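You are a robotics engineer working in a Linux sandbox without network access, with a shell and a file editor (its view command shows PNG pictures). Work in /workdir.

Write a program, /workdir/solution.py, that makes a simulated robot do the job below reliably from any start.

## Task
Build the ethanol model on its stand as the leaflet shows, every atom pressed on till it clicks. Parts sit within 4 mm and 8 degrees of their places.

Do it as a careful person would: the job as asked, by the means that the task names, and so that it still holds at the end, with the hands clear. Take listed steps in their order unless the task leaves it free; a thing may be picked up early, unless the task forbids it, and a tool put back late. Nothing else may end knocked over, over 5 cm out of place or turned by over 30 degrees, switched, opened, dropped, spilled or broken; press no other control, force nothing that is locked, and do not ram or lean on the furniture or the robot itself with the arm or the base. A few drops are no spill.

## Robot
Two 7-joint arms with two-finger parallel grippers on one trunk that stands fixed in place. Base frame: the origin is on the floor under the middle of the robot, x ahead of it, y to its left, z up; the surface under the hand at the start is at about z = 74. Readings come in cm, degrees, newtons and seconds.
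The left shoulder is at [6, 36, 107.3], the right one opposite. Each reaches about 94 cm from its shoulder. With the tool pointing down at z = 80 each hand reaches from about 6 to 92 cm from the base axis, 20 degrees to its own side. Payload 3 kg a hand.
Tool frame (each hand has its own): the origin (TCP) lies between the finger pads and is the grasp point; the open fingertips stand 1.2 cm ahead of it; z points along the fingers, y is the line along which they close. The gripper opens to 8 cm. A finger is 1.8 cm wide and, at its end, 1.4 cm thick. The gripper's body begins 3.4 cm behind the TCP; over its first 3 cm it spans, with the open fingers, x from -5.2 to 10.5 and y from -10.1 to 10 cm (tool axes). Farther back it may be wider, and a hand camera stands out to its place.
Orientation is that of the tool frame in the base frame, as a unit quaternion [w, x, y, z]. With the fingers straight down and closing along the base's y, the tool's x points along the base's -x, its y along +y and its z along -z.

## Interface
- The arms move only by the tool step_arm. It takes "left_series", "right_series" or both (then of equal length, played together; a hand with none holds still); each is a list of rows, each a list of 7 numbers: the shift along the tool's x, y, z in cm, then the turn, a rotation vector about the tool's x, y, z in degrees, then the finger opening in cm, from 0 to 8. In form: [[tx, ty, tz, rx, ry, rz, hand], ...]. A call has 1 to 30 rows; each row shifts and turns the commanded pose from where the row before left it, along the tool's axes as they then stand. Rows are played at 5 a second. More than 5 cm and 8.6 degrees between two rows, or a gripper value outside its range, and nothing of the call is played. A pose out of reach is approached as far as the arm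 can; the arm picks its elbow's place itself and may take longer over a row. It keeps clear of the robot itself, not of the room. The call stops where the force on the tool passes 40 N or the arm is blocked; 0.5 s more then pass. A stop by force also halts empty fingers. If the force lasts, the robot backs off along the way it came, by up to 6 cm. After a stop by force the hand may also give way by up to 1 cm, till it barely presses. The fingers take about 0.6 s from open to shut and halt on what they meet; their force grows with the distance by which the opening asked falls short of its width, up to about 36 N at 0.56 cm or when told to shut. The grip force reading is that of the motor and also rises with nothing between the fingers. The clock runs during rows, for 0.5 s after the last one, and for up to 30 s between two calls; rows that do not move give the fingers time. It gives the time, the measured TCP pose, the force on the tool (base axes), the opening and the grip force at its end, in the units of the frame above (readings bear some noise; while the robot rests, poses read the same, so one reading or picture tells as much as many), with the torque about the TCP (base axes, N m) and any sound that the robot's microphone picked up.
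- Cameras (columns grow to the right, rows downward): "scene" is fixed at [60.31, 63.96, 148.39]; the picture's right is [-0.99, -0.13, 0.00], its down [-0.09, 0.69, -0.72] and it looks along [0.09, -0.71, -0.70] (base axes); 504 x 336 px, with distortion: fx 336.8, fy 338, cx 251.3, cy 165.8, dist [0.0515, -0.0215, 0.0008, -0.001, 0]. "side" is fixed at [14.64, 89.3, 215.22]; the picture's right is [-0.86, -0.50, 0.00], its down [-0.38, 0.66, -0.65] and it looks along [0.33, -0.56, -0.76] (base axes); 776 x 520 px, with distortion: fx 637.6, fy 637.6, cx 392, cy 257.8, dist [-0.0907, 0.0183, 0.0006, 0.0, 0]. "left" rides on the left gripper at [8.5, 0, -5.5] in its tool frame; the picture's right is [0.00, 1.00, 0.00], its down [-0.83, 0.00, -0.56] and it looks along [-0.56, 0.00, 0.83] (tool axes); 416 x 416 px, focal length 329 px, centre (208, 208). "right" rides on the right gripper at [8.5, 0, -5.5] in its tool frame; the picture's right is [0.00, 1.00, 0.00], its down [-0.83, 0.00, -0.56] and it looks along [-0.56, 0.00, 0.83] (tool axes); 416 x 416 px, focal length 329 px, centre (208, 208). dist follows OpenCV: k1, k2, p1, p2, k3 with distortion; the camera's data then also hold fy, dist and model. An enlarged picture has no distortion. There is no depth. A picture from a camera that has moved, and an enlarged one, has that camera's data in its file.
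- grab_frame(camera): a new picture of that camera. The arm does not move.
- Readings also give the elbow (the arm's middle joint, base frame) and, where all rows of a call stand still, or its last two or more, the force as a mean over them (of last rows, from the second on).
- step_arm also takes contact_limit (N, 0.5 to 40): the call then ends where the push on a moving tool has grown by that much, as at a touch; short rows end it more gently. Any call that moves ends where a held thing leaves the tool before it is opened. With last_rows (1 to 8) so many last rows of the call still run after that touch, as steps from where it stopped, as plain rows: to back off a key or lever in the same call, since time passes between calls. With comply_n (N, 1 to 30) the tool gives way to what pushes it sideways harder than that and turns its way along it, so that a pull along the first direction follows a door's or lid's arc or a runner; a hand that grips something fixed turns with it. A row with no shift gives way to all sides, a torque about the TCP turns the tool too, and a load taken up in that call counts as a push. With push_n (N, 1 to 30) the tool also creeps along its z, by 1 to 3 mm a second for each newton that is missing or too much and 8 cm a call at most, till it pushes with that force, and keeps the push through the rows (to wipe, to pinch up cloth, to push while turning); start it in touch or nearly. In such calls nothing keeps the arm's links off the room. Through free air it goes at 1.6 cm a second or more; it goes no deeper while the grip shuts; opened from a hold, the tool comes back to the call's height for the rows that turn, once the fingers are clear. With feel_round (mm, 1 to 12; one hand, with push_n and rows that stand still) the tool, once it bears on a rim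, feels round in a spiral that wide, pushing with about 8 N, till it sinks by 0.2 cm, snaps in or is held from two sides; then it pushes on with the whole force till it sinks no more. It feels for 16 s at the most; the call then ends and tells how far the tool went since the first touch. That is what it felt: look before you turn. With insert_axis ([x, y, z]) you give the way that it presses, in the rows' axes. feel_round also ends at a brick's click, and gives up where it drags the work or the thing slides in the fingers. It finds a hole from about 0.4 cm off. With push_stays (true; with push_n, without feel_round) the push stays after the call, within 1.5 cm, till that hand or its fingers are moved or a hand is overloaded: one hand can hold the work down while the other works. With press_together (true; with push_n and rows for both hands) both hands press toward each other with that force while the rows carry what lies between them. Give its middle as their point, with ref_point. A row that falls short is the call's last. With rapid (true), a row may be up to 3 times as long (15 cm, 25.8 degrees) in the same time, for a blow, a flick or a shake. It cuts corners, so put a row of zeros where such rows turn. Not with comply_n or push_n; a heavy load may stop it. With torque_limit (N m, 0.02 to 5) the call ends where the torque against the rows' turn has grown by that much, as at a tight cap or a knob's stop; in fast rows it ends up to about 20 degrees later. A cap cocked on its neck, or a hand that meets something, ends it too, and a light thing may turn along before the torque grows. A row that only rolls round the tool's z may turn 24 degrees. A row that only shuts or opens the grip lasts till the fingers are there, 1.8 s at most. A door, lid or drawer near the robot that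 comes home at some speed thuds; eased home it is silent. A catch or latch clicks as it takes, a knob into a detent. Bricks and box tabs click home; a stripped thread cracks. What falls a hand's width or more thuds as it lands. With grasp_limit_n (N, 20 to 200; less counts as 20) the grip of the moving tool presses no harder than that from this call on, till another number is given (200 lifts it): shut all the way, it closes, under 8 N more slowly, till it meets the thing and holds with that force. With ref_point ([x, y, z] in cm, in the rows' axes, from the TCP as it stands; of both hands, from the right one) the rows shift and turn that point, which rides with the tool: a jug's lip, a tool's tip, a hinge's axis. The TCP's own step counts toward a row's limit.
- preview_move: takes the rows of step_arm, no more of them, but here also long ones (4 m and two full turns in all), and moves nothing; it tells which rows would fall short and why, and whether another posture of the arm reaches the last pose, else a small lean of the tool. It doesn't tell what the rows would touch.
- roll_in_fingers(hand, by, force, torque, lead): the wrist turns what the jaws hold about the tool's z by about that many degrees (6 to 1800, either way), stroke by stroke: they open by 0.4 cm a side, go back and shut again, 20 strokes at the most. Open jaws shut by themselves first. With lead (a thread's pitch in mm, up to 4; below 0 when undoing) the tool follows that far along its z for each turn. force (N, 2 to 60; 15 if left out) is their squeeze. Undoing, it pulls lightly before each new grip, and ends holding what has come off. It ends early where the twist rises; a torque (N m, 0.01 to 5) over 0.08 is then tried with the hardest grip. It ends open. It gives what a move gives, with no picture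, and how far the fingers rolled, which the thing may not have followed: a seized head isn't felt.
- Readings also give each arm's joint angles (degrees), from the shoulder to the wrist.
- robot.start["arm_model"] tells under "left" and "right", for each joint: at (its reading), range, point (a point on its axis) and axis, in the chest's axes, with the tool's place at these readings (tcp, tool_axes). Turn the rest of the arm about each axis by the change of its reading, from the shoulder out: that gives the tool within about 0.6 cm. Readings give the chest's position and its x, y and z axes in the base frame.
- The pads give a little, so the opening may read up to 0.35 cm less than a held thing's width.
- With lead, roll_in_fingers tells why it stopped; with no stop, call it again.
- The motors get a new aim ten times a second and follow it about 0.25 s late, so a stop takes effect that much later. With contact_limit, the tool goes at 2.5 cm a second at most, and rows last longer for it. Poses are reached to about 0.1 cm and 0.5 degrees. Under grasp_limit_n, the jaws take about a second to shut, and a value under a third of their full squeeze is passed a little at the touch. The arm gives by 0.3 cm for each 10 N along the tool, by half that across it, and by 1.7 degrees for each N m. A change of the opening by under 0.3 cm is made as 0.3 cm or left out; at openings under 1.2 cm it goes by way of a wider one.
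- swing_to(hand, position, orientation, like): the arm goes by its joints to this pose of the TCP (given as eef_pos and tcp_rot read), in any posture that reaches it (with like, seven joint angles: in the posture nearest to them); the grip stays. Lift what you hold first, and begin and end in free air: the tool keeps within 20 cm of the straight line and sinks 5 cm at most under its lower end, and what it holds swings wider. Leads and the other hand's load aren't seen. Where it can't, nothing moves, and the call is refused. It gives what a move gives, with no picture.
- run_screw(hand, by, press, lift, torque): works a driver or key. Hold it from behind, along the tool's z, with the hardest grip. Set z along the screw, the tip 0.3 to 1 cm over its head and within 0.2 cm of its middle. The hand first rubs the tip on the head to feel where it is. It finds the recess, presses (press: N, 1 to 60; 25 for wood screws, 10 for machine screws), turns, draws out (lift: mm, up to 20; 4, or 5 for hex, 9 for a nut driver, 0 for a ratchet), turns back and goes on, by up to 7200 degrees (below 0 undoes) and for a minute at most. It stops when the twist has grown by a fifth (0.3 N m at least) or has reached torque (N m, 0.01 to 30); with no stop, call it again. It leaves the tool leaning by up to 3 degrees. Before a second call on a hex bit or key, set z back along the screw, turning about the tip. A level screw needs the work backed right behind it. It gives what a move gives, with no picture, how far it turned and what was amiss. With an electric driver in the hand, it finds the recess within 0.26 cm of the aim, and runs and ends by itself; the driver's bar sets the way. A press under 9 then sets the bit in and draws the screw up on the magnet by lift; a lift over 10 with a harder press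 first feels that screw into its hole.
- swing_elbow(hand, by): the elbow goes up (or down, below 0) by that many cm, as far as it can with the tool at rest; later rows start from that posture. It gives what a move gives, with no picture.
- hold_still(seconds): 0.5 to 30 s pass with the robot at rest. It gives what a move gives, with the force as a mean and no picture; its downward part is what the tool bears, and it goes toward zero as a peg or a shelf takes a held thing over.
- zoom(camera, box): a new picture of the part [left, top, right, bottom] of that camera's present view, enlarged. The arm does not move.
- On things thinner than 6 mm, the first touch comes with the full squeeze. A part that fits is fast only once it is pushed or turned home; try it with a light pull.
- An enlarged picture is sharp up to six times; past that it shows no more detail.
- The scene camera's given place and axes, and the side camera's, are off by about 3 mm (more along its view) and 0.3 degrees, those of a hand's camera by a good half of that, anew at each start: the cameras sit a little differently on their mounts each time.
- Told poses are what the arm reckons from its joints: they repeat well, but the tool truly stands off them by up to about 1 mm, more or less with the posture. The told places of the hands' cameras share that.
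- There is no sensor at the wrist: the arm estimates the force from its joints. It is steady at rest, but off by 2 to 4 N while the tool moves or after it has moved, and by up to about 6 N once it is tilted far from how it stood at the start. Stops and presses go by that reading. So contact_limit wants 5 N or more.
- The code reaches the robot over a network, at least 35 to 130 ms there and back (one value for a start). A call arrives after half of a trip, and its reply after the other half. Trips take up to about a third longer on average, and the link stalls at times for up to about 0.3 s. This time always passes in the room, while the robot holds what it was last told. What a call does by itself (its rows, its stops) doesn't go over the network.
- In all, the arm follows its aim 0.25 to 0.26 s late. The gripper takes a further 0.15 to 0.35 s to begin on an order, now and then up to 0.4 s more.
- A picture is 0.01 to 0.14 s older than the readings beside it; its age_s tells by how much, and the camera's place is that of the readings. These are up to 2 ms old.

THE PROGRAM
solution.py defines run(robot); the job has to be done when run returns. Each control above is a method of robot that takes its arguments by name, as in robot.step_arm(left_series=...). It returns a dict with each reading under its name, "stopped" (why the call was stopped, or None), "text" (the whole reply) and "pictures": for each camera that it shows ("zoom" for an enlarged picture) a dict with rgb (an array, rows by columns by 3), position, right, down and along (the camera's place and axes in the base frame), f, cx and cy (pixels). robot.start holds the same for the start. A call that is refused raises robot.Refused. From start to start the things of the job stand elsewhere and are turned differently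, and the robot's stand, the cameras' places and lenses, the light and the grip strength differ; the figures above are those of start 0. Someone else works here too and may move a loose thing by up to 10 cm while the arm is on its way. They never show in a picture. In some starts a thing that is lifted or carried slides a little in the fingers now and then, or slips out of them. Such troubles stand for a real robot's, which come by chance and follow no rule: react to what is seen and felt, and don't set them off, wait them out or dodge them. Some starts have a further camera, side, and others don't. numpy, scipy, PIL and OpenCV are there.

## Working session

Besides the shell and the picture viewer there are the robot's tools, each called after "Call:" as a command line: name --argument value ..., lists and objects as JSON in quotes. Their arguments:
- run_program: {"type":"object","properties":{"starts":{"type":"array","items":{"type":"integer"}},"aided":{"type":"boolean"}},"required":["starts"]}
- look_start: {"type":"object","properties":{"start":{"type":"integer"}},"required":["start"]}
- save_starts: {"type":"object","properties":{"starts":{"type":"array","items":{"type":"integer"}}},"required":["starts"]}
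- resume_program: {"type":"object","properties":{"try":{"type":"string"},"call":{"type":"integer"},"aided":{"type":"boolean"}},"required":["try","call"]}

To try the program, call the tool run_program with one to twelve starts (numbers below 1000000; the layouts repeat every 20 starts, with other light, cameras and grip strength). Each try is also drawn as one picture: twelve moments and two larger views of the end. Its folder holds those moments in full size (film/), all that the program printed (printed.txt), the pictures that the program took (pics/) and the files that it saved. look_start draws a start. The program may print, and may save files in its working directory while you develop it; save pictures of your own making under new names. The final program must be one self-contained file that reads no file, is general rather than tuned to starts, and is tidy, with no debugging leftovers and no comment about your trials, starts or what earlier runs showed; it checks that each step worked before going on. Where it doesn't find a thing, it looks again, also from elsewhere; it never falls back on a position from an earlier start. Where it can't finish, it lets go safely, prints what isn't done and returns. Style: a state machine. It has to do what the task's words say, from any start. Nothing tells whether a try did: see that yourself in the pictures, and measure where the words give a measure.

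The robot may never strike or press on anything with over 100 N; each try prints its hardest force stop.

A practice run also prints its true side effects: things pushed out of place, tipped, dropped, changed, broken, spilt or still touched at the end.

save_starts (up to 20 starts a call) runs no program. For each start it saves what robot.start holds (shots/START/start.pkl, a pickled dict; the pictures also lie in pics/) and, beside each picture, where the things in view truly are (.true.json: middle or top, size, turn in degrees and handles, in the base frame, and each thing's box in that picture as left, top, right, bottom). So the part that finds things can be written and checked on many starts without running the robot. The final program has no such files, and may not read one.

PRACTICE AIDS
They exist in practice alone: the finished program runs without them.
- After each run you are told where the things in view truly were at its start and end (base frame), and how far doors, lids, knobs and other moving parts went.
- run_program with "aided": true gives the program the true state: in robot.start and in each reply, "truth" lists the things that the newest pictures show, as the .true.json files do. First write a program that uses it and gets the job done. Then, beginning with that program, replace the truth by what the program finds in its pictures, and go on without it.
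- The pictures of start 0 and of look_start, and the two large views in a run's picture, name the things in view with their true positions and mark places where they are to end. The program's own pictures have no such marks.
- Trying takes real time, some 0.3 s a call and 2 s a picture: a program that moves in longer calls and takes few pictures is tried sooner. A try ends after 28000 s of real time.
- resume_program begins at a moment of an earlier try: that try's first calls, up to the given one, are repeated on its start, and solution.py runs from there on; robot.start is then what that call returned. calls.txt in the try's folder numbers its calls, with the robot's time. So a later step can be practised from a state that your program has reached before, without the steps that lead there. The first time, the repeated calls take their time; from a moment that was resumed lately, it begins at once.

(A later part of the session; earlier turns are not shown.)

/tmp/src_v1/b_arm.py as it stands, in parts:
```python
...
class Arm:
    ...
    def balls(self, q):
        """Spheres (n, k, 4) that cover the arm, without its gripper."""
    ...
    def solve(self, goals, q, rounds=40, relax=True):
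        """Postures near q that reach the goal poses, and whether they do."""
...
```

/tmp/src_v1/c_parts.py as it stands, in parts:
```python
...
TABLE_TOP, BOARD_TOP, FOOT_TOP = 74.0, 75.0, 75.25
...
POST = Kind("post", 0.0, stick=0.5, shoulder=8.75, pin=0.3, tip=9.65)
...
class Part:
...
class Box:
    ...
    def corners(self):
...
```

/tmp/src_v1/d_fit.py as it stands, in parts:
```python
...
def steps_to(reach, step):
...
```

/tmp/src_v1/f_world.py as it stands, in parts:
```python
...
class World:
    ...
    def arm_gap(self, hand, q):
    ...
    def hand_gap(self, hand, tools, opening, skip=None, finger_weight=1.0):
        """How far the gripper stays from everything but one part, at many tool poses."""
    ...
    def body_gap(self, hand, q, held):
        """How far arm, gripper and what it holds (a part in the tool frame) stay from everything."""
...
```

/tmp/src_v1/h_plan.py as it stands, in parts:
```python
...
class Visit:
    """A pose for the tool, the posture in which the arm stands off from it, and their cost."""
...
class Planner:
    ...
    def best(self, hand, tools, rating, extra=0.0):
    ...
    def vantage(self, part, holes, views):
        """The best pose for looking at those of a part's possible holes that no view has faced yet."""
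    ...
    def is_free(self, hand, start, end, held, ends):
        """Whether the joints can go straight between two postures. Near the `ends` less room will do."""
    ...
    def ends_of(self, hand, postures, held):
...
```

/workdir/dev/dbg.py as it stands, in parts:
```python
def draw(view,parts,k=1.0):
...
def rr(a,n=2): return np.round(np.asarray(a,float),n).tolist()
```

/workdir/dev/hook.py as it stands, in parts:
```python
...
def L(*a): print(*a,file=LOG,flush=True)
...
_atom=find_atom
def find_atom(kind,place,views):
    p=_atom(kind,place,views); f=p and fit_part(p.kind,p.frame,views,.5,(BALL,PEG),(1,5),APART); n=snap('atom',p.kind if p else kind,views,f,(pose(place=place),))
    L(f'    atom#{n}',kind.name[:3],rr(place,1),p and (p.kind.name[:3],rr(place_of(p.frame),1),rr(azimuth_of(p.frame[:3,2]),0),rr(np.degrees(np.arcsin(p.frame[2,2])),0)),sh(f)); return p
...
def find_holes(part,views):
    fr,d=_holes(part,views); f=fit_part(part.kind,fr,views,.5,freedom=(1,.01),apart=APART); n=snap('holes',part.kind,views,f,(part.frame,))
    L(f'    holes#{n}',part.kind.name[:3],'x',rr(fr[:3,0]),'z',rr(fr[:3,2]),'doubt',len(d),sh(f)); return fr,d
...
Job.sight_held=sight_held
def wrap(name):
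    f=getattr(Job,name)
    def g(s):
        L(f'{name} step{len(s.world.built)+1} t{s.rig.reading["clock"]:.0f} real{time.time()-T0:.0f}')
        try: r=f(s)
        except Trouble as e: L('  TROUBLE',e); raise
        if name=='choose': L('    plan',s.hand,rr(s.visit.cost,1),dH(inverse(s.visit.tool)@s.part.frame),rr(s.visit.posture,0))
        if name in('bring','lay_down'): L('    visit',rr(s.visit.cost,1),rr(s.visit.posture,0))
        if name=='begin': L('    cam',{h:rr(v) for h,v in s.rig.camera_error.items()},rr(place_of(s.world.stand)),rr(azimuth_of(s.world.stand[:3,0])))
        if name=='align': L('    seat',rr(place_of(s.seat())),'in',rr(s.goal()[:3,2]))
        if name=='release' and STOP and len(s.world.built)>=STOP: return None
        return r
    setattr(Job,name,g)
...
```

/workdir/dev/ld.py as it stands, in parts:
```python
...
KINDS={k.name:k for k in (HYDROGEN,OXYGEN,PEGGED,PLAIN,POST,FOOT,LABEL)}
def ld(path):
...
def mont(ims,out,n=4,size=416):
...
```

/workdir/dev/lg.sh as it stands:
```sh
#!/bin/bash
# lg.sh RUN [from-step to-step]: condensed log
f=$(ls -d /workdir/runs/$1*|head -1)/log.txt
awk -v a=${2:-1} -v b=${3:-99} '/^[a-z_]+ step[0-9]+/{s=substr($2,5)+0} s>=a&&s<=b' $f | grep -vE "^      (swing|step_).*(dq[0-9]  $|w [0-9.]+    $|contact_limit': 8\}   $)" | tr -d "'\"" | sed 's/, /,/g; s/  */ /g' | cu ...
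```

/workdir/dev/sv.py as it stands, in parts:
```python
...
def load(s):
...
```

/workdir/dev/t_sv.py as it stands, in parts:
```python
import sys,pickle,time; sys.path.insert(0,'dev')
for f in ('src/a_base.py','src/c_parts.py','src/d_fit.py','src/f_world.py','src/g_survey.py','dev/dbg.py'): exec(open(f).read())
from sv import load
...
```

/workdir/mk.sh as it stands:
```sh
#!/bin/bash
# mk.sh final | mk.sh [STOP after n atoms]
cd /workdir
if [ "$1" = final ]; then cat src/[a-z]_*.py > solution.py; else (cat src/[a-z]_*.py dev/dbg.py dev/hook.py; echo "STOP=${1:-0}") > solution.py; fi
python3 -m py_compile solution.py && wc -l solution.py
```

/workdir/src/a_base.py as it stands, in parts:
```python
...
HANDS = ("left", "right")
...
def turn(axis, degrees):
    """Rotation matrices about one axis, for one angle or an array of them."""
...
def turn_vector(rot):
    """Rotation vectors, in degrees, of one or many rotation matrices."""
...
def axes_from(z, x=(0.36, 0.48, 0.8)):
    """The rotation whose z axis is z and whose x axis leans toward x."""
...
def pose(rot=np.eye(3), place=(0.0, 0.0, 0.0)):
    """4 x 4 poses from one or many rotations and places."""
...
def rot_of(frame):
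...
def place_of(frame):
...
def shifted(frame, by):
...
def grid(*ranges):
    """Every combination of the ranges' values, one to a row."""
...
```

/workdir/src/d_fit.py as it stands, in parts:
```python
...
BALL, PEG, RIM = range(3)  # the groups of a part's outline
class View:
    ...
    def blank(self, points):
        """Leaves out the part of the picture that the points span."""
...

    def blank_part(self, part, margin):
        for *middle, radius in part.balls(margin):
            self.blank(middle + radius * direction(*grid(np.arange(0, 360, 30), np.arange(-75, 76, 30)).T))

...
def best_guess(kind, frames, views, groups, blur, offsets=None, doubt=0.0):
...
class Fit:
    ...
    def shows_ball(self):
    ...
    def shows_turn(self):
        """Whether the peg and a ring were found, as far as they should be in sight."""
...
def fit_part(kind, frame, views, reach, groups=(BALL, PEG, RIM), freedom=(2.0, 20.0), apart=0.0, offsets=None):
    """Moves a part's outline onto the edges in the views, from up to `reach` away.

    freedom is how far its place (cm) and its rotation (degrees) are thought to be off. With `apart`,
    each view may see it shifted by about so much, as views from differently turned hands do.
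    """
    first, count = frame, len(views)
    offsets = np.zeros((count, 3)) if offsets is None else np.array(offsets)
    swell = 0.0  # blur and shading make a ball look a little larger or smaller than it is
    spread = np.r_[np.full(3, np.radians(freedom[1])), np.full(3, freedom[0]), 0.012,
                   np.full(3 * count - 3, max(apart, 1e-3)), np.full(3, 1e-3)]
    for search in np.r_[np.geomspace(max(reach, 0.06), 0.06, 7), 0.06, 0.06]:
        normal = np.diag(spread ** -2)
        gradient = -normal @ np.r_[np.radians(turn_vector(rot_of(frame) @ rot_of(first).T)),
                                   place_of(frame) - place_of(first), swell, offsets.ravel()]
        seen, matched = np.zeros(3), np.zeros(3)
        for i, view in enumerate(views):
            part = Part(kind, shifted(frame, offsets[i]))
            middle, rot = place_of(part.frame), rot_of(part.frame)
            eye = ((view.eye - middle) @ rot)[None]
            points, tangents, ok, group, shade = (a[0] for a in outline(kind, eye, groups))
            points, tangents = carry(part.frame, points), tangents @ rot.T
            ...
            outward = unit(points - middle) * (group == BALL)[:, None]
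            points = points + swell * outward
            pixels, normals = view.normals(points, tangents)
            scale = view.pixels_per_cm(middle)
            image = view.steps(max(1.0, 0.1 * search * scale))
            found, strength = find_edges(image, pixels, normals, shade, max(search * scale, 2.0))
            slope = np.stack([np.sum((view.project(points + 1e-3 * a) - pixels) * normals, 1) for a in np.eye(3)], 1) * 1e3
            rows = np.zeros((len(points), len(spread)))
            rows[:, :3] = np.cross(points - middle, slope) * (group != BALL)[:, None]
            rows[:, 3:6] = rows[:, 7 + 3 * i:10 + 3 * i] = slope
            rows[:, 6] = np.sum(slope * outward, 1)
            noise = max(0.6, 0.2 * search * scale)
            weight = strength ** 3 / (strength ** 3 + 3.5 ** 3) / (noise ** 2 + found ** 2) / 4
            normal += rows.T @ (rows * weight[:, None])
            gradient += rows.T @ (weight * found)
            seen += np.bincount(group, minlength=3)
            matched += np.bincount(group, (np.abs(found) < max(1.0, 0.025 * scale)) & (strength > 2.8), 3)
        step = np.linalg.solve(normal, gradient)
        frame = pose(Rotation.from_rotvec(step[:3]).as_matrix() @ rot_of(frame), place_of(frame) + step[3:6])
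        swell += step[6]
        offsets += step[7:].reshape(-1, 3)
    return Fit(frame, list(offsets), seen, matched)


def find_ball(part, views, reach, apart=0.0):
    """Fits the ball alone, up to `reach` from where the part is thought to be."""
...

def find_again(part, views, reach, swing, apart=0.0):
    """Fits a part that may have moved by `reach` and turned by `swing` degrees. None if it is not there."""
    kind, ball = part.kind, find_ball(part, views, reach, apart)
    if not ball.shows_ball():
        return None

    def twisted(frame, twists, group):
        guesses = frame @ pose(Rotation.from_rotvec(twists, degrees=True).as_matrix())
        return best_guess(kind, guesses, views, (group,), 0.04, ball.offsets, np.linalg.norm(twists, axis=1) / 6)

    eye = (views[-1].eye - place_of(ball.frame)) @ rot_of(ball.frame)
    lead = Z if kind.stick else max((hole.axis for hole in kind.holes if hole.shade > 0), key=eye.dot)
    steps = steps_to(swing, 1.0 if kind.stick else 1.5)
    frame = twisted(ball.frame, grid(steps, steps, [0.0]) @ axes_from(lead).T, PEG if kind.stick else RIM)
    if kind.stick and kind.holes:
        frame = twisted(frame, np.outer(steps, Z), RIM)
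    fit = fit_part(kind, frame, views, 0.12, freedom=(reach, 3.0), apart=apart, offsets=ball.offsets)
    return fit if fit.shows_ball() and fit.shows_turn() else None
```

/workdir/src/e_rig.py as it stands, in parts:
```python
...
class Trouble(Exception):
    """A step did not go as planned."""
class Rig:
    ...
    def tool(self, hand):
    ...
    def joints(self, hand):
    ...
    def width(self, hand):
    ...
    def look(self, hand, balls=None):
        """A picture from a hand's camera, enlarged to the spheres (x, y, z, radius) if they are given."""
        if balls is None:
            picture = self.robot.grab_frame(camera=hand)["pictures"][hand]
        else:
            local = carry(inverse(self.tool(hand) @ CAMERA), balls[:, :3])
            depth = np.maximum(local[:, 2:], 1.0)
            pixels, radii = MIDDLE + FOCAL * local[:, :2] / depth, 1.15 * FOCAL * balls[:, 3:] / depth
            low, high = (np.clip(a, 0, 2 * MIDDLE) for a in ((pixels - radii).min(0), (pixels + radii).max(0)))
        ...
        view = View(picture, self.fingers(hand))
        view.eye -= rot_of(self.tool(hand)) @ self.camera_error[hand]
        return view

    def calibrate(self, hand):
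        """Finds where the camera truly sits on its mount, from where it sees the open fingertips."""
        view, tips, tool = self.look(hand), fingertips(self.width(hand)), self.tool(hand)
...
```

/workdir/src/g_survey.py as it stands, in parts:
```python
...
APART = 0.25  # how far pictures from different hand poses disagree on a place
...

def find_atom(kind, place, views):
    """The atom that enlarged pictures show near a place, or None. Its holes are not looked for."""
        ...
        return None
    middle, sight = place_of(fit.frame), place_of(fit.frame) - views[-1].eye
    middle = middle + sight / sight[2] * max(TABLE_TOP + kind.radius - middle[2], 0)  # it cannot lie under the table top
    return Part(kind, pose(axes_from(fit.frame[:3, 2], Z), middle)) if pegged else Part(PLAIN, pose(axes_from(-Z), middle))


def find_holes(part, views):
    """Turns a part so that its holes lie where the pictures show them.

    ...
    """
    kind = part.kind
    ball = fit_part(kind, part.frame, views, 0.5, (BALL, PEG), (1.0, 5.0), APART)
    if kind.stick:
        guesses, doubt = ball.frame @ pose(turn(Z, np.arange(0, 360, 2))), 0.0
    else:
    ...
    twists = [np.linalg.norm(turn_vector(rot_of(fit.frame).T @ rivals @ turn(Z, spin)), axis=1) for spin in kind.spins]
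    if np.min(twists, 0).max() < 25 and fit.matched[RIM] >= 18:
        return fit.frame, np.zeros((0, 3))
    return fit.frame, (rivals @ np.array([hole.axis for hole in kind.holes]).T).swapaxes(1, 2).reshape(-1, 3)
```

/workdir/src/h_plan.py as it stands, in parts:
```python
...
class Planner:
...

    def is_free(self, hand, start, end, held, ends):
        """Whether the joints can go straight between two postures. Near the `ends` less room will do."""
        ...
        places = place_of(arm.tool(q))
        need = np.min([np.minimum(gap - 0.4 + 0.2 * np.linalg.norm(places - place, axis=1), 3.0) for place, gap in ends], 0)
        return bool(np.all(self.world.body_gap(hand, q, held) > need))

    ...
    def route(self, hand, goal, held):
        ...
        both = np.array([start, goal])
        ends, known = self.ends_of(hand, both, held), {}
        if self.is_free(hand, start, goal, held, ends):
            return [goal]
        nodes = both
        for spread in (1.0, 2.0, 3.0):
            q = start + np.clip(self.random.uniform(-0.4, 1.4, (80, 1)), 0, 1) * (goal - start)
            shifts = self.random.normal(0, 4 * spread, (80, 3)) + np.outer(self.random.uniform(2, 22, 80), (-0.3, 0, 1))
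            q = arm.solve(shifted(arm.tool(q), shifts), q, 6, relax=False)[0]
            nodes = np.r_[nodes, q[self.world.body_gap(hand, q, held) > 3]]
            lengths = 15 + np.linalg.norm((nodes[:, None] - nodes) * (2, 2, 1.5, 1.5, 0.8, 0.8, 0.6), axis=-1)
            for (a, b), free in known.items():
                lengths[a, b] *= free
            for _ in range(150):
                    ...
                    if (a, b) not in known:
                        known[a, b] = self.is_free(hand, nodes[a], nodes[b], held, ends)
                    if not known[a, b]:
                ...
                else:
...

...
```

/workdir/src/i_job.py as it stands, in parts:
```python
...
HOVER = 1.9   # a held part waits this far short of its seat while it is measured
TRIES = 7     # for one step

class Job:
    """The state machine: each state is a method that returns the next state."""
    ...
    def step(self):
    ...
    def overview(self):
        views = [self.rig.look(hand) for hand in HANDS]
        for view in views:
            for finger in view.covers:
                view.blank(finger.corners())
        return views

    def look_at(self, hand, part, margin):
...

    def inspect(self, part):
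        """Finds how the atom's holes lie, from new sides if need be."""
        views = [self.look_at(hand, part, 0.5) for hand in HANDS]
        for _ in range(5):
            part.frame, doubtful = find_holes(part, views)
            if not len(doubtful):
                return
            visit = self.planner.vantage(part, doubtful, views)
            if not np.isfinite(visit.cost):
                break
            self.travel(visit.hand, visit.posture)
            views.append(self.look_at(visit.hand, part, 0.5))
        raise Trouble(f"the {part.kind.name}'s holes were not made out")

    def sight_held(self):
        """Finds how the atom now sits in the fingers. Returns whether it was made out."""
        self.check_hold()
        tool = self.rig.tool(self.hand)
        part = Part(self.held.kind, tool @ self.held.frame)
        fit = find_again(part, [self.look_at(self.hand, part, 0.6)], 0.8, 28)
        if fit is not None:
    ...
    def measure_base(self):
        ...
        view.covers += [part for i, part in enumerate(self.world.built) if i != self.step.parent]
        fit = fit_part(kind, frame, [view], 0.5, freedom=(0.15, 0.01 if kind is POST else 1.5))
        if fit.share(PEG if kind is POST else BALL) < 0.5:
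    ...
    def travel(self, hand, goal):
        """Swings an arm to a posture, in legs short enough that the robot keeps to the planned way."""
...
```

```bash
cd /workdir && python3 - <<'EOF'
p='src/d_fit.py'; s=open(p).read()
# rotation freedom per axis of the part
s=s.replace('''    freedom is how far its place (cm) and its rotation (degrees) are thought to be off. With `apart`,
    each view may see it shifted by about so much, as views from differently turned hands do.
''','''    freedom is how far its place (cm) and its turn about its own axes (degrees) are thought to be off.
    With `apart`, each view may see it shifted by about so much, as views from differently turned hands do.
''')
s=s.replace("np.radians(turn_vector(rot_of(frame) @ rot_of(first).T)),","np.radians(turn_vector(rot_of(first).T @ rot_of(frame))),")
s=s.replace("rows[:, :3] = np.cross(points - middle, slope) * (group != BALL)[:, None]","rows[:, :3] = np.cross(points - middle, slope) @ rot * (group != BALL)[:, None]")
s=s.replace("frame = pose(Rotation.from_rotvec(step[:3]).as_matrix() @ rot_of(frame), place_of(frame) + step[3:6])","frame = pose(rot_of(frame) @ Rotation.from_rotvec(step[:3]).as_matrix(), place_of(frame) + step[3:6])")
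a=s.index('def find_again')
s=s[:a]+'''def twisted(kind, frame, twists, views, group, offsets):
    """Of a pose turned by each of the rotation vectors, the one that suits this group of edges best."""
    guesses = frame @ pose(Rotation.from_rotvec(twists, degrees=True).as_matrix())
    return best_guess(kind, guesses, views, (group,), 0.04, offsets, np.linalg.norm(twists, axis=1) / 6)


def find_again(part, views, reach, swing, apart=0.0):
    """Fits a part that may have moved by `reach` and turned by `swing` degrees. None if it is not there."""
    kind, ball = part.kind, find_ball(part, views, reach, apart)
    if not ball.shows_ball():
        return None
    eye = (views[-1].eye - place_of(ball.frame)) @ rot_of(ball.frame)
    lead = Z if kind.stick else max((hole.axis for hole in kind.holes if hole.shade > 0), key=eye.dot)
    steps = steps_to(swing, 1.0 if kind.stick else 1.5)
    twists = grid(steps, steps, [0.0]) @ axes_from(lead).T
    frame = twisted(kind, ball.frame, twists, views, PEG if kind.stick else RIM, ball.offsets)
    if kind.stick and kind.holes:
        frame = twisted(kind, frame, np.outer(steps, Z), views, RIM, ball.offsets)
    fit = fit_part(kind, frame, views, 0.12, freedom=(reach, 3.0), apart=apart, offsets=ball.offsets)
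    return fit if fit.shows_ball() and fit.shows_turn() else None
'''
open(p,'w').write(s)

p='src/g_survey.py'; s=open(p).read()
a=s.index('''    kind = part.kind
    ball = fit_part(kind, part.frame, views, 0.5'''); b=s.index("        guesses, doubt = ball.frame @ pose(turn(Z, np.arange(0, 360, 2))), 0.0")
s=s[:a]+'''    kind, ball = part.kind, find_ball(part, views, 1.2, APART)
    if kind.stick:
        frame = twisted(kind, ball.frame, grid(steps_to(14, 1), steps_to(14, 1), [0.0]), views, PEG, ball.offsets)
        ball = fit_part(kind, frame, views, 0.15, (BALL, PEG), (1.0, 3.0), APART, ball.offsets)
'''+s[b:]
open(p,'w').write(s)

p='src/e_rig.py'; s=open(p).read()
s=s.replace('''        """A picture from a hand's camera, enlarged to the spheres (x, y, z, radius) if they are given."""
        if balls is None:
''','''        """A picture from a hand's camera, enlarged to the spheres (x, y, z, radius) if they are given."""
        if balls is None:
''')
s=s.replace('''        view.eye -= rot_of(self.tool(hand)) @ self.camera_error[hand]
        return view
''','''        view.eye -= rot_of(self.tool(hand)) @ self.camera_error[hand]
        if balls is not None and np.linalg.norm(balls[0, :3] - view.eye) > 18:
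            view.blank_covers()
        return view
''')
open(p,'w').write(s)
p='src/d_fit.py'; s=open(p).read()
s=s.replace('''    def blank_part(self''','''    def blank_covers(self):
        for box in self.covers:
            self.blank(box.corners())
        return self

    def blank_part(self''')
open(p,'w').write(s)

p='src/i_job.py'; s=open(p).read()
s=s.replace('''        views = [self.rig.look(hand) for hand in HANDS]
        for view in views:
            for finger in view.covers:
                view.blank(finger.corners())
        return views
''','''        return [self.rig.look(hand).blank_covers() for hand in HANDS]
''')
a=s.index('    def inspect(self'); b=s.index('    def sight_held')
s=s[:a]+'''    def inspect(self, part):
        """Finds how the atom's holes lie, from new sides if need be."""
        tried = [self.look_at(hand, part, 0.8) for hand in HANDS]
        views = [view for view in tried if find_ball(part, [view], 1.2).shows_ball()]
        if not views:
            raise Trouble(f"the {part.kind.name} is no longer where it was")
        for _ in range(5):
            part.frame, doubtful = find_holes(part, views)
            if not len(doubtful):
                return
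            visit = self.planner.vantage(part, doubtful, views)
            if not np.isfinite(visit.cost):
                break
            self.travel(visit.hand, visit.posture)
            views.append(self.look_at(visit.hand, part, 0.8))
            if not find_ball(part, views[-1:], 1.2).shows_ball():
                raise Trouble(f"the {part.kind.name} is no longer where it was")
        raise Trouble(f"the {part.kind.name}'s holes were not made out")

'''+s[b:]
s=s.replace("fit = fit_part(kind, frame, [view], 0.5, freedom=(0.15, 0.01 if kind is POST else 1.5))","fit = fit_part(kind, frame, [view], 0.5, freedom=(0.15, (0.01, 0.01, 1.0)))")
s=s.replace("TRIES = 7 ","TRIES = 12")
open(p,'w').write(s)

p='src/h_plan.py'; s=open(p).read()
s=s.replace('''    def is_free(self, hand, start, end, held, ends):''','''    def is_free(self, hand, start, end, held, ends, room):''')
s=s.replace("np.linalg.norm(places - place, axis=1), 3.0) for","np.linalg.norm(places - place, axis=1), room) for")
a=s.index("        ends, known = self.ends_of"); b=s.index("            lengths = 15")
s=s[:a]+'''        ends, known = self.ends_of(hand, both, held), {}
        if self.is_free(hand, start, goal, held, ends, 3.0):
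            return [goal]
        nodes = both
        for spread, room in ((1, 3.0), (2, 3.0), (3, 3.0), (1, 2.0), (2, 2.0), (4, 2.0)):
            known = {edge: free for edge, free in known.items() if free or spread > 1}
            q = start + np.clip(self.random.uniform(-0.4, 1.4, (80, 1)), 0, 1) * (goal - start)
            lifts = np.outer(np.maximum(self.random.uniform(-8, 22, 80), 2), (-0.3, 0, 1))
            tools = shifted(arm.tool(q), lifts + self.random.normal(0, 4 * spread, (80, 3)))
            q = arm.solve(tools, q + self.random.normal(0, 4 * spread, q.shape), 6, relax=False)[0]
            nodes = np.r_[nodes, q[self.world.body_gap(hand, q, held) > room]]
'''+s[b:]
s=s.replace("self.is_free(hand, nodes[a], nodes[b], held, ends)","self.is_free(hand, nodes[a], nodes[b], held, ends, room)")
open(p,'w').write(s)

p='dev/hook.py'; s=open(p).read()
s=s.replace("except Trouble as e: L('  TROUBLE',e); raise","except Trouble as e: L('  TROUBLE',e); dump(s); raise")
s=s.replace("def wrap(name):",'''def dump(s):
    CNT[0]+=1; W=s.world; P=lambda p:p and (p.kind.name,p.frame)
    pickle.dump(dict(stand=W.stand,leaflet=W.leaflet,boards=[(b.frame,b.low,b.high) for b in W.boards],built=[P(p) for p in W.built],loose=[P(p) for p in W.loose],held=P(s.held),part=P(s.part),base=P(s.base),hand=s.hand,
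      reading={k:v for k,v in s.rig.reading.items() if k!='pictures'},start={k:v for k,v in s.rig.robot.start.items() if k!='pictures'},visit=s.visit and s.visit.__dict__),open(f'f{CNT[0]:03d}_state.pkl','wb')); L('   state#',CNT[0])
def wrap(name):''')
s=s.replace("f=fit_part(part.kind,fr,views,.5,freedom=(1,.01),apart=APART)","f=LAST[0][3]")
s=s.replace("p=_atom(kind,place,views); f=p and fit_part(p.kind,p.frame,views,.5,(BALL,PEG),(1,5),APART); n=snap","p=_atom(kind,place,views); f=p and LAST[0][3]; n=snap")
open(p,'w').write(s)
EOF
python3 /tmp/a.py | tail -4; cat > /tmp/b.py <<'EOF'
exec(open('/workdir/dev/ld.py').read())
ims=[]
for n in (35,36,43,50,57,64,65,72,79,86,92,10):
    k,vs,(fr,)=ld(f'/workdir/runs/013_start4/f{n:03d}_*.pkl'); p=Part(k,fr)
    for v in vs:
        for b in v.covers[:4]: v.blank(b.corners())
    vs=[v for v in vs if find_ball(p,[v],1.2).shows_ball()]
    fr,d=find_holes(p,vs); print(n,len(vs),rr(place_of(fr)),'x',rr(fr[:3,0]),'z',rr(fr[:3,2]),len(d)); ims.append(draw(vs[-1],[Part(k,fr)]))
mont(ims,'/tmp/m.png',6,300)
EOF
python3 /tmp/b.py
```

```text
3 6.531493186950684
4 4.400974988937378
3 1.4660015106201172
4 2.5243489742279053
35 1 [49.65, -46.36, 75.41] x [0.03, -0.69, -0.72] z [-0.91, 0.27, -0.3] 18
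36 2 [49.36, -46.23, 76.1] x [0.03, -0.69, -0.72] z [-0.92, 0.27, -0.29] 0
43 2 [49.37, -46.17, 76.16] x [0.02, -0.69, -0.72] z [-0.92, 0.27, -0.29] 0
50 2 [49.37, -46.23, 76.15] x [0.03, -0.69, -0.72] z [-0.92, 0.27, -0.3] 0
57 2 [49.35, -46.23, 76.17] x [0.03, -0.69, -0.72] z [-0.92, 0.27, -0.3] 0
64 2 [49.35, -46.25, 76.11] x [0.03, -0.69, -0.72] z [-0.92, 0.27, -0.29] 0
65 3 [49.27, -46.15, 76.0] x [0.03, -0.69, -0.72] z [-0.92, 0.27, -0.3] 0
72 2 [49.35, -46.21, 76.16] x [0.03, -0.69, -0.72] z [-0.92, 0.27, -0.3] 0
79 2 [49.33, -46.26, 76.1] x [0.03, -0.69, -0.72] z [-0.92, 0.27, -0.3] 0
86 2 [60.43, -31.67, 76.76] x [-0.07, 1.0, 0.05] z [1.0, 0.07, 0.01] 0
92 2 [40.4, -24.04, 75.97] x [-0.31, 0.02, 0.95] z [-0.93, 0.19, -0.31] 0
10 2 [53.23, -27.85, 77.75] x [0.9, -0.44, 0.03] z [0.03, -0.01, -1.0] 0
```

```bash
cd /workdir && python3 - <<'EOF'
p='src/g_survey.py'; s=open(p).read()
s=s.replace('''def find_atom(kind''','''def over_table(kind, frame, view):
    """Draws an atom nearer along the line of sight where it would else lie under the table top."""
    sight = place_of(frame) - view.eye
    return shifted(frame, sight / sight[2] * max(TABLE_TOP + kind.radius - frame[2, 3], 0))


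def find_atom(kind''')
s=s.replace('''    middle, sight = place_of(fit.frame), place_of(fit.frame) - views[-1].eye
    middle = middle + sight / sight[2] * max(TABLE_TOP + kind.radius - middle[2], 0)  # it cannot lie under the table top
''','''    middle = place_of(over_table(kind, fit.frame, views[-1]))
''')
s=s.replace('''    if np.min(twists, 0).max() < 25 and fit.matched[RIM] >= 18:
        return fit.frame, np.zeros((0, 3))
    return fit.frame, (rivals''','''    frame = over_table(kind, fit.frame, views[-1])
    if np.min(twists, 0).max() < 25 and fit.matched[RIM] >= 18:
        return frame, np.zeros((0, 3))
    return frame, (rivals''')
open(p,'w').write(s)
EOF
./mk.sh 0
```

```text
1669 solution.py
```

Call:
run_program --starts '[0,1,17,3]'

```text
start 0: the program ran to its end; ended at 397 s after 330 calls; force stops 0; side effects: none; picture: runs/014_start0/film.png
truly, at the start (base frame, cm): plain carbon atom middle [74.6, -28.4, 78.0], turned -125.0 degrees; pegged carbon atom middle [83.0, -14.0, 75.6], turned -19.0 degrees; oxygen atom middle [79.2, -36.8, 77.0], turned -125.0 degrees; hydrogen atom middle [72.4, 30.1, 76.4], turned -115.0 degrees; hydrogen atom middle [69.8, 24.5, 76.4], turned -115.0 degrees; hydrogen atom middle [67.1, 18.9, 76.4], turned -115.0 degrees; hydrogen atom middle [80.7, 26.2, 76.4], turned -115.0 degrees; hydrogen atom middle [78.1, 20.6, 76.4], turned -115.0 degrees; hydrogen atom middle [75.5, 15.0, 76.4], turned -115.0 degrees; safety spectacles middle [60.3, 55.9, 92.4], turned -100.0 degrees; 20 g calibration weight middle [78.0, 50.0, 91.6], turned -90.0 degrees; weight tray middle [78.0, 52.0, 90.7], turned -90.0 degrees; 50 g calibration weight middle [78.0, 53.2, 92.0], turned -90.0 degrees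; hydrogen atom board middle [74.0, 22.5, 75.2], turned -115.0 degrees; 100 g calibration weight middle [78.0, 57.2, 92.3], turned -90.0 degrees; large atom board middle [76.6, -35.0, 75.5], turned -125.0 degrees
truly, at the end (base frame, cm): plain carbon atom middle [74.6, -28.4, 78.0], turned -125.0 degrees; pegged carbon atom middle [83.0, -14.0, 75.6], turned -19.0 degrees; oxygen atom middle [79.2, -36.8, 77.0], turned -125.0 degrees; hydrogen atom middle [72.4, 30.1, 76.4], turned -115.0 degrees; hydrogen atom middle [69.8, 24.5, 76.4], turned -115.0 degrees; hydrogen atom middle [67.1, 18.9, 76.4], turned -115.0 degrees; hydrogen atom middle [80.7, 26.2, 76.4], turned -115.0 degrees; hydrogen atom middle [78.1, 20.6, 76.4], turned -115.0 degrees; hydrogen atom middle [75.5, 15.0, 76.4], turned -115.0 degrees; safety spectacles middle [60.3, 55.9, 92.4], turned -100.0 degrees
Step 1: the plain carbon is no longer where it was.
Step 1: the plain carbon is no longer where it was.
Step 1: the plain carbon is no longer where it was.
Step 1: the plain carbon is no longer where it was.
Step 1: the plain carbon is no longer where it was.
Step 1: the plain carbon is no longer where it was.
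Step 1: the plain carbon is no longer where it was.
Step 1: the plain carbon is no longer where it was.
Step 1: the plain carbon is no longer where it was.
Step 1: the plain carbon is no longer where it was.
Step 1: the plain carbon is no longer where it was.
Step 1: the plain carbon is no longer where it was.
Not done: plain carbon, hydrogen, hydrogen, hydrogen, pegged carbon, oxygen, hydrogen, hydrogen, hydrogen not pressed on.
real 790

start 1: the program ran to its end; ended at 546 s after 347 calls; force stops 0; side effects: none; picture: runs/014_start1/film.png
truly, at the start (base frame, cm): plain carbon atom middle [41.3, -45.4, 78.0], turned -68.0 degrees; pegged carbon atom middle [35.0, -59.2, 75.6], turned 51.0 degrees; oxygen atom middle [50.9, -46.0, 77.0], turned -68.0 degrees; hydrogen atom middle [52.3, 20.6, 76.4], turned -116.0 degrees; hydrogen atom middle [49.6, 15.0, 76.4], turned -116.0 degrees; hydrogen atom middle [46.9, 9.5, 76.4], turned -116.0 degrees; hydrogen atom middle [60.6, 16.6, 76.4], turned -116.0 degrees; hydrogen atom middle [57.9, 11.0, 76.4], turned -116.0 degrees; hydrogen atom middle [55.2, 5.4, 76.4], turned -116.0 degrees; lab balance tare button middle [66.6, 39.0, 96.1], slid to -0.0 (shut 0.0, open 0.2); 20 g calibration weight middle [53.0, 40.0, 91.6], turned -90.0 degrees; lab balance side door middle [78.5, 34.9, 109.2], slid to 0.0 (shut 0.0, open 10.8); weight tray middle [53.0, 42.0, 90.7], turned -90.0 degrees; hydrogen atom board middle [53.8, 13.0, 75.2], turned -116.0 degrees; 50 g calibration weight middle [53.0, 43.2, 92.0], turned -90.0 degrees; 100 g calibration weight middle [53.0, 47.2, 92.3], turned -90.0 degrees
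truly, at the end (base frame, cm): plain carbon atom middle [49.0, -17.9, 86.0], turned -90.0 degrees; pegged carbon atom middle [49.0, -17.9, 91.0], turned -90.0 degrees; oxygen atom middle [49.0, -22.4, 94.5], turned -89.0 degrees; hydrogen atom middle [48.9, -24.0, 98.8], turned -170.0 degrees; hydrogen atom middle [49.0, -14.2, 84.8], turned 173.0 degrees; hydrogen atom middle [52.2, -19.7, 84.8], turned 64.0 degrees; hydrogen atom middle [45.9, -16.1, 94.1], turned -120.0 degrees; hydrogen atom middle [52.2, -16.1, 94.1], turned 116.0 degrees; hydrogen atom middle [45.8, -19.7, 84.8], turned -29.0 degrees; safety spectacles middle [35.2, 45.9, 92.4], turned -100.0 degrees; 20 g calibration weight middle [53.0, 40.0, 91.6], turned -90.0 degrees; 50 g calibration weight middle [53.0, 43.2, 92.0], turned -90.0 degrees; weight tray middle [53.0, 42.0, 90.7], turned -90.0 degrees; 100 g calibration weight middle [53.0, 47.2, 92.3], turned -90.0 degrees
truly, parts that move: lab balance tare button slides from 0 (shut) to 2 (open) mm: -0 at the start, -0 to -0 on the way, -0 at the end; lab balance side door slides from 0 (shut) to 108 (open) mm: 0 at the start, 0 to 0 on the way, 0 at the end
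Step 1: no free way was found for the right arm.
The ethanol model is built.
real 937

start 17: the program ran to its end; ended at 553 s after 346 calls; force stops 0; side effects: none; picture: runs/014_start17/film.png
truly, at the start (base frame, cm): plain carbon atom middle [63.7, -34.3, 78.0], turned -69.0 degrees; pegged carbon atom middle [70.2, -31.5, 76.6], turned -100.0 degrees; oxygen atom middle [73.3, -35.2, 77.0], turned -69.0 degrees; hydrogen atom middle [66.5, 16.4, 76.4], turned -102.0 degrees; hydrogen atom middle [65.1, 10.3, 76.4], turned -102.0 degrees; hydrogen atom middle [63.8, 4.2, 76.4], turned -102.0 degrees; hydrogen atom middle [75.4, 14.4, 76.4], turned -102.0 degrees; hydrogen atom middle [74.1, 8.3, 76.4], turned -102.0 degrees; hydrogen atom middle [72.8, 2.3, 76.4], turned -102.0 degrees; hydrogen atom board middle [69.7, 9.3, 75.2], turned -102.0 degrees; large atom board middle [70.3, -36.3, 75.5], turned -69.0 degrees; 20 g calibration weight middle [68.0, 50.0, 91.6], turned -90.0 degrees; lab balance tare button middle [81.6, 49.0, 96.1], slid to -0.0 (shut 0.0, open 0.2); lab balance side door middle [93.5, 44.9, 109.2], slid to 0.0 (shut 0.0, open 10.8); weight tray middle [68.0, 52.0, 90.7], turned -90.0 degrees; 50 g calibration weight middle [68.0, 53.2, 92.0], turned -90.0 degrees
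truly, at the end (base frame, cm): plain carbon atom middle [64.0, -7.9, 86.0], turned 31.0 degrees; pegged carbon atom middle [64.0, -7.9, 91.0], turned -90.0 degrees; oxygen atom middle [64.0, -12.4, 94.5], turned -89.0 degrees; hydrogen atom middle [60.9, -9.8, 84.8], turned -44.0 degrees; hydrogen atom middle [64.0, -4.2, 84.8], turned -176.0 degrees; hydrogen atom middle [67.2, -9.7, 84.8], turned 53.0 degrees; hydrogen atom middle [60.8, -6.1, 94.1], turned -117.0 degrees; hydrogen atom middle [67.2, -6.1, 94.1], turned 117.0 degrees; hydrogen atom middle [72.8, 2.3, 76.4], turned -102.0 degrees; safety spectacles middle [50.2, 55.9, 92.4], turned -100.0 degrees
truly, parts that move: lab balance tare button slides from 0 (shut) to 2 (open) mm: -0 at the start, -0 to -0 on the way, -0 at the end; lab balance side door slides from 0 (shut) to 108 (open) mm: 0 at the start, 0 to 0 on the way, 0 at the end
Step 9: no grip on the hydrogen was found.
Step 9: no grip on the hydrogen was found.
Step 9: no grip on the hydrogen was found.
Step 9: no grip on the hydrogen was found.
Step 9: no grip on the hydrogen was found.
Step 9: no grip on the hydrogen was found.
Step 9: no grip on the hydrogen was found.
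Step 9: no grip on the hydrogen was found.
Step 9: no grip on the hydrogen was found.
Step 9: no grip on the hydrogen was found.
Step 9: no grip on the hydrogen was found.
Step 9: no grip on the hydrogen was found.
Not done: hydrogen not pressed on.
real 988

start 3: the program ran to its end; ended at 316 s after 196 calls; force stops 0; side effects: et oxygen is still touched; picture: runs/014_start3/film.png
truly, at the start (base frame, cm): plain carbon atom middle [37.7, -35.6, 78.0], turned -53.0 degrees; pegged carbon atom middle [43.1, -14.2, 76.0], turned -25.0 degrees; oxygen atom middle [47.1, -33.7, 77.0], turned -53.0 degrees; hydrogen atom middle [42.5, 26.8, 76.4], turned -117.0 degrees; hydrogen atom middle [39.6, 21.3, 76.4], turned -117.0 degrees; hydrogen atom middle [36.8, 15.8, 76.4], turned -117.0 degrees; hydrogen atom middle [50.7, 22.6, 76.4], turned -117.0 degrees; hydrogen atom middle [47.8, 17.1, 76.4], turned -117.0 degrees; hydrogen atom middle [45.0, 11.6, 76.4], turned -117.0 degrees; lab balance side door middle [73.5, 44.8, 109.2], slid to 0.0 (shut 0.0, open 10.8); leaflet middle [70.7, -7.2, 87.3], turned -98.0 degrees; large atom board middle [44.6, -35.7, 75.5], turned -53.0 degrees; lab balance tare button middle [61.7, 49.0, 96.1], slid to -0.0 (shut 0.0, open 0.2); hydrogen atom board middle [43.8, 19.2, 75.2], turned -117.0 degrees; 20 g calibration weight middle [48.0, 50.0, 91.6], turned -90.0 degrees; balance pan middle [73.7, 55.0, 99.3], turned -90.0 degrees
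truly, at the end (base frame, cm): plain carbon atom middle [44.0, -7.9, 86.0], turned -90.0 degrees; pegged carbon atom middle [44.0, -7.9, 91.0], turned -90.0 degrees; oxygen atom middle [31.2, -26.4, 120.5], turned -31.0 degrees; hydrogen atom middle [42.5, 26.8, 76.4], turned -117.0 degrees; hydrogen atom middle [39.6, 21.3, 76.4], turned -117.0 degrees; hydrogen atom middle [36.8, 15.8, 76.4], turned -117.0 degrees; hydrogen atom middle [40.8, -9.7, 84.8], turned -81.0 degrees; hydrogen atom middle [44.0, -4.3, 84.8], turned 172.0 degrees; hydrogen atom middle [47.1, -9.8, 84.8], turned 63.0 degrees; 20 g calibration weight middle [48.0, 50.0, 91.6], turned -90.0 degrees; safety spectacles middle [30.3, 55.9, 92.4], turned -100.0 degrees
truly, parts that move: lab balance side door slides from 0 (shut) to 108 (open) mm: 0 at the start, 0 to 0 on the way, 0 at the end; lab balance tare button slides from 0 (shut) to 2 (open) mm: -0 at the start, -0 to -0 on the way, -0 at the end
Step 6: no free way was found for the right arm.
Step 6: no free way was found for the right arm.
Step 6: no free way was found for the right arm.
Step 6: no free way was found for the right arm.
Step 6: no free way was found for the right arm.
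Step 6: no free way was found for the right arm.
Step 6: no free way was found for the right arm.
Step 6: no free way was found for the right arm.
Step 6: no free way was found for the right arm.
Step 6: no free way was found for the right arm.
Step 6: no free way was found for the right arm.
Step 6: no free way was found for the right arm.
While stopping: no free way was found for the right arm.
Not done: oxygen, hydrogen, hydrogen, hydrogen not pressed on.
real 656
```

```bash
cd /workdir; W=170 dev/lg.sh 014_start0 1 1 | head -24; W=170 dev/lg.sh 014_start3 6 6 | head -16;  W=170 dev/lg.sh 014_start17 9 9 | head -9; W=170 dev/lg.sh 014_start1 1 1 | grep -B6 -A3 TROUBLE
```

```text
begin step1 t0 real0
 cam {left: [-0.05,0.03,0.07],right: [0.13,-0.15,0.0]} [74.05,-8.01,75.25] -0.03
survey step1 t10 real18
 atom#1 oxy [77.8,-36.0,77.0] (oxy,[78.1,-36.0,76.8],-35.0,1.0) [120,61,0]/[120,62,0]
 atom#2 peg [80.3,-16.3,77.0] (peg,[81.9,-15.3,76.1],46.0,-15.0) [194,103,0]/[215,116,0]
 atom#3 peg [75.0,-29.3,77.0] (pla,[74.8,-28.5,77.9],-180.0,-90.0) [172,33,0]/[191,135,0]
 atom#4 hyd [71.8,30.7,76.4] (hyd,[71.3,30.6,76.5],-25.0,1.0) [120,58,0]/[120,66,0]
 atom#5 hyd [66.3,19.5,76.4] (hyd,[66.1,19.4,76.5],-25.0,1.0) [120,66,0]/[120,66,0]
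 atom#6 hyd [74.8,15.5,76.4] (hyd,[74.2,15.3,76.5],-25.0,0.0) [230,122,0]/[230,130,0]
 atom#7 hyd [80.0,26.7,76.4] (hyd,[79.6,26.7,76.6],-25.0,0.0) [120,57,0]/[120,62,0]
 atom#8 hyd [77.5,21.0,76.4] (hyd,[77.0,21.1,76.6],-25.0,0.0) [120,53,0]/[120,61,0]
 atom#9 hyd [69.0,25.0,76.4] (hyd,[68.8,25.0,76.4],-25.0,1.0) [120,61,0]/[120,64,0]
choose step1 t10 real41
 holes#10 pla x [-0.82,0.44,-0.36] z [-0.49,-0.87,0.05] doubt 0 [194,0,46]/[212,0,108]
 plan right 3.1 pos[0.0,0.0,0.35] pitch50.0 slant20.0 roll122.2 [23.0,57.0,-4.0,72.0,-42.0,76.0,-37.0]
fetch step1 t10 real64
 again#11 pla None 
 TROUBLE the plain carbon is no longer where it was
 state# 12
recover step1 t36 real81
survey step1 t38 real84
 atom#13 oxy [77.8,-36.0,77.0] (oxy,[78.1,-36.0,76.8],-35.0,1.0) [117,59,0]/[120,60,0]
 atom#14 peg [80.5,-16.0,77.0] (peg,[81.9,-15.3,76.1],46.0,-15.0) [189,103,0]/[215,116,0]
 atom#15 peg [75.5,-28.3,77.0] (pla,[74.8,-28.4,77.8],-180.0,-90.0) [181,39,0]/[194,136,0]
survey step6 t258 real468
choose step6 t263 real476
 holes#46 oxy x [-0.61,0.79,0.05] z [0.79,0.61,0.01] doubt 0 [165,126,57]/[187,126,60]
 plan right 11.2 pos[-0.0,-0.0,0.35] pitch-110.0 slant40.0 roll-19.5 [4.0,13.0,-0.0,143.0,-5.0,40.0,11.0]
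fetch step6 t263 real484
 again#47 oxy ([45.84,-34.82,76.99],d,[0.03,-0.06,0.02],turn,[0.1,0.2,-0.8]) [119,62,30]/[120,62,30]
 again#48 oxy ([45.86,-34.83,76.95],d,[0.01,-0.0,-0.04],turn,[-0.1,0.1,-0.3]) [235,91,57]/[240,97,60]
 again#49 oxy ([45.83,-34.87,82.58],d,[0.05,-0.02,0.03],turn,[-0.0,0.0,-0.2]) [102,4,30]/[107,4,30]
 held pos[-0.12,-0.02,0.36] pitch-110.1 slant40.3 roll-20.8
bring step6 t283 real507
 visit inf [0.0,0.0,0.0,0.0,0.0,0.0,0.0]
lay_down step6 t283 real507
 TROUBLE no free way was found for the right arm
 state# 50
recover step6 t283 real515
lay_down step6 t283 real515
survey step9 t450 real772
choose step9 t455 real780
 TROUBLE no grip on the hydrogen was found
 state# 75
recover step9 t455 real787
survey step9 t455 real787
 atom#76 hyd [71.7,2.3,76.4] (hyd,[71.3,2.5,76.4],-12.0,0.0) [120,57,0]/[120,60,0]
choose step9 t455 real800
 TROUBLE no grip on the hydrogen was found
 atom#8 hyd [56.9,11.7,76.4] (hyd,[56.5,11.8,76.5],-26.0,0.0) [120,59,0]/[120,60,0]
 atom#9 hyd [48.4,15.7,76.4] (hyd,[48.3,15.8,76.6],-26.0,0.0) [120,64,0]/[120,66,0]
 atom#10 hyd [81.7,-3.3,76.4] None 
choose step1 t5 real37
 holes#11 pla x [0.99,-0.1,0.03] z [0.03,-0.03,-1.0] doubt 96 [154,0,21]/[163,0,32]
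 holes#12 pla x [-0.16,-0.06,0.98] z [0.21,-0.98,-0.03] doubt 8 [276,0,60]/[283,0,120]
 TROUBLE no free way was found for the right arm
 state# 13
recover step1 t21 real67
survey step1 t21 real67
```

```bash
cd /workdir && python3 - <<'EOF'
import cv2,numpy as np,glob
g=lambda r,n:cv2.imread(glob.glob(f'runs/014_start{r}/f{n:03d}*.jpg')[0])
a=np.hstack([g(0,10),g(0,11)]); b=g(1,12); 
cv2.imwrite('/tmp/m.png',np.vstack([a,b[:,:1248]]))
EOF
cat >> dev/ld.py <<'EOF'
class Fake:
    class Refused(Exception): pass
    def __init__(s,start): s.start=start; s.r=dict(start); s.swings=0
    def swing_to(s,hand,position,orientation,like):
        s.swings+=1; s.r=dict(s.r); s.r[hand+'_eef_pos']=position; s.r[hand+'_tcp_rot']=orientation; s.r[hand+'_joint angles']=like; s.r['stopped']=None; return s.r
    def step_arm(s,**k):
        for h in HANDS:
            if h+'_series' in k: s.r[h+'_width']=k[h+'_series'][-1][6]
        return s.r
def state(path):
    d=pickle.load(open(glob.glob(path)[0],'rb')); R=Fake(d['start']); J=Job(R); W=J.world; P=lambda p:p and Part(KINDS[p[0]],p[1])
    R.r=J.rig.reading=d['reading']; W.stand,W.leaflet=d['stand'],d['leaflet']; W.boards=[Box(*b) for b in d['boards']]
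    W.built=[P(p) for p in d['built']]; W.loose=[P(p) for p in d['loose']]; J.held,J.part,J.base,J.hand=P(d['held']),P(d['part']),P(d['base']),d['hand']
    J.visit=d['visit'] and Visit(**d['visit']); return J
EOF
cat > /tmp/a.py <<'EOF'
exec(open('/workdir/dev/ld.py').read())
for f in ('014_start3/f050','014_start1/f013'):
    J=state(f'/workdir/runs/{f}_state.pkl'); h='right'; W=J.world; A=J.rig.arms[h]; q=J.rig.joints(h); print(rr(q,0),rr(place_of(A.tool(q))),J.visit and rr(J.visit.posture,0))
    print(W.arm_gap(h,q[None]),W.hand_gap(h,A.tool(q[None]),J.rig.width(h)),W.body_gap(h,q[None],J.held))
    if J.visit: q=J.visit.posture; print(rr(place_of(A.tool(q))),W.arm_gap(h,q[None]),W.hand_gap(h,A.tool(q[None]),J.rig.width(h)),W.body_gap(h,q[None],J.held))
EOF
python3 /tmp/a.py
```

```text
[3.0, 10.0, -1.0, 146.0, -5.0, 40.0, 10.0] [45.85, -34.86, 82.97] [72.0, 19.0, -1.0, 140.0, -71.0, 49.0, -35.0]
[8.65662471] [6.26361754] [5.58837904]
[29.87, 2.1, 81.84] [11.5257508] [6.04394565] [5.5]
[-17.0, 42.0, 1.0, 91.0, -6.0, 97.0, -125.0] [53.86, -52.33, 85.0] None
[4.89587893] [1.9642828] [1.9642828]
```

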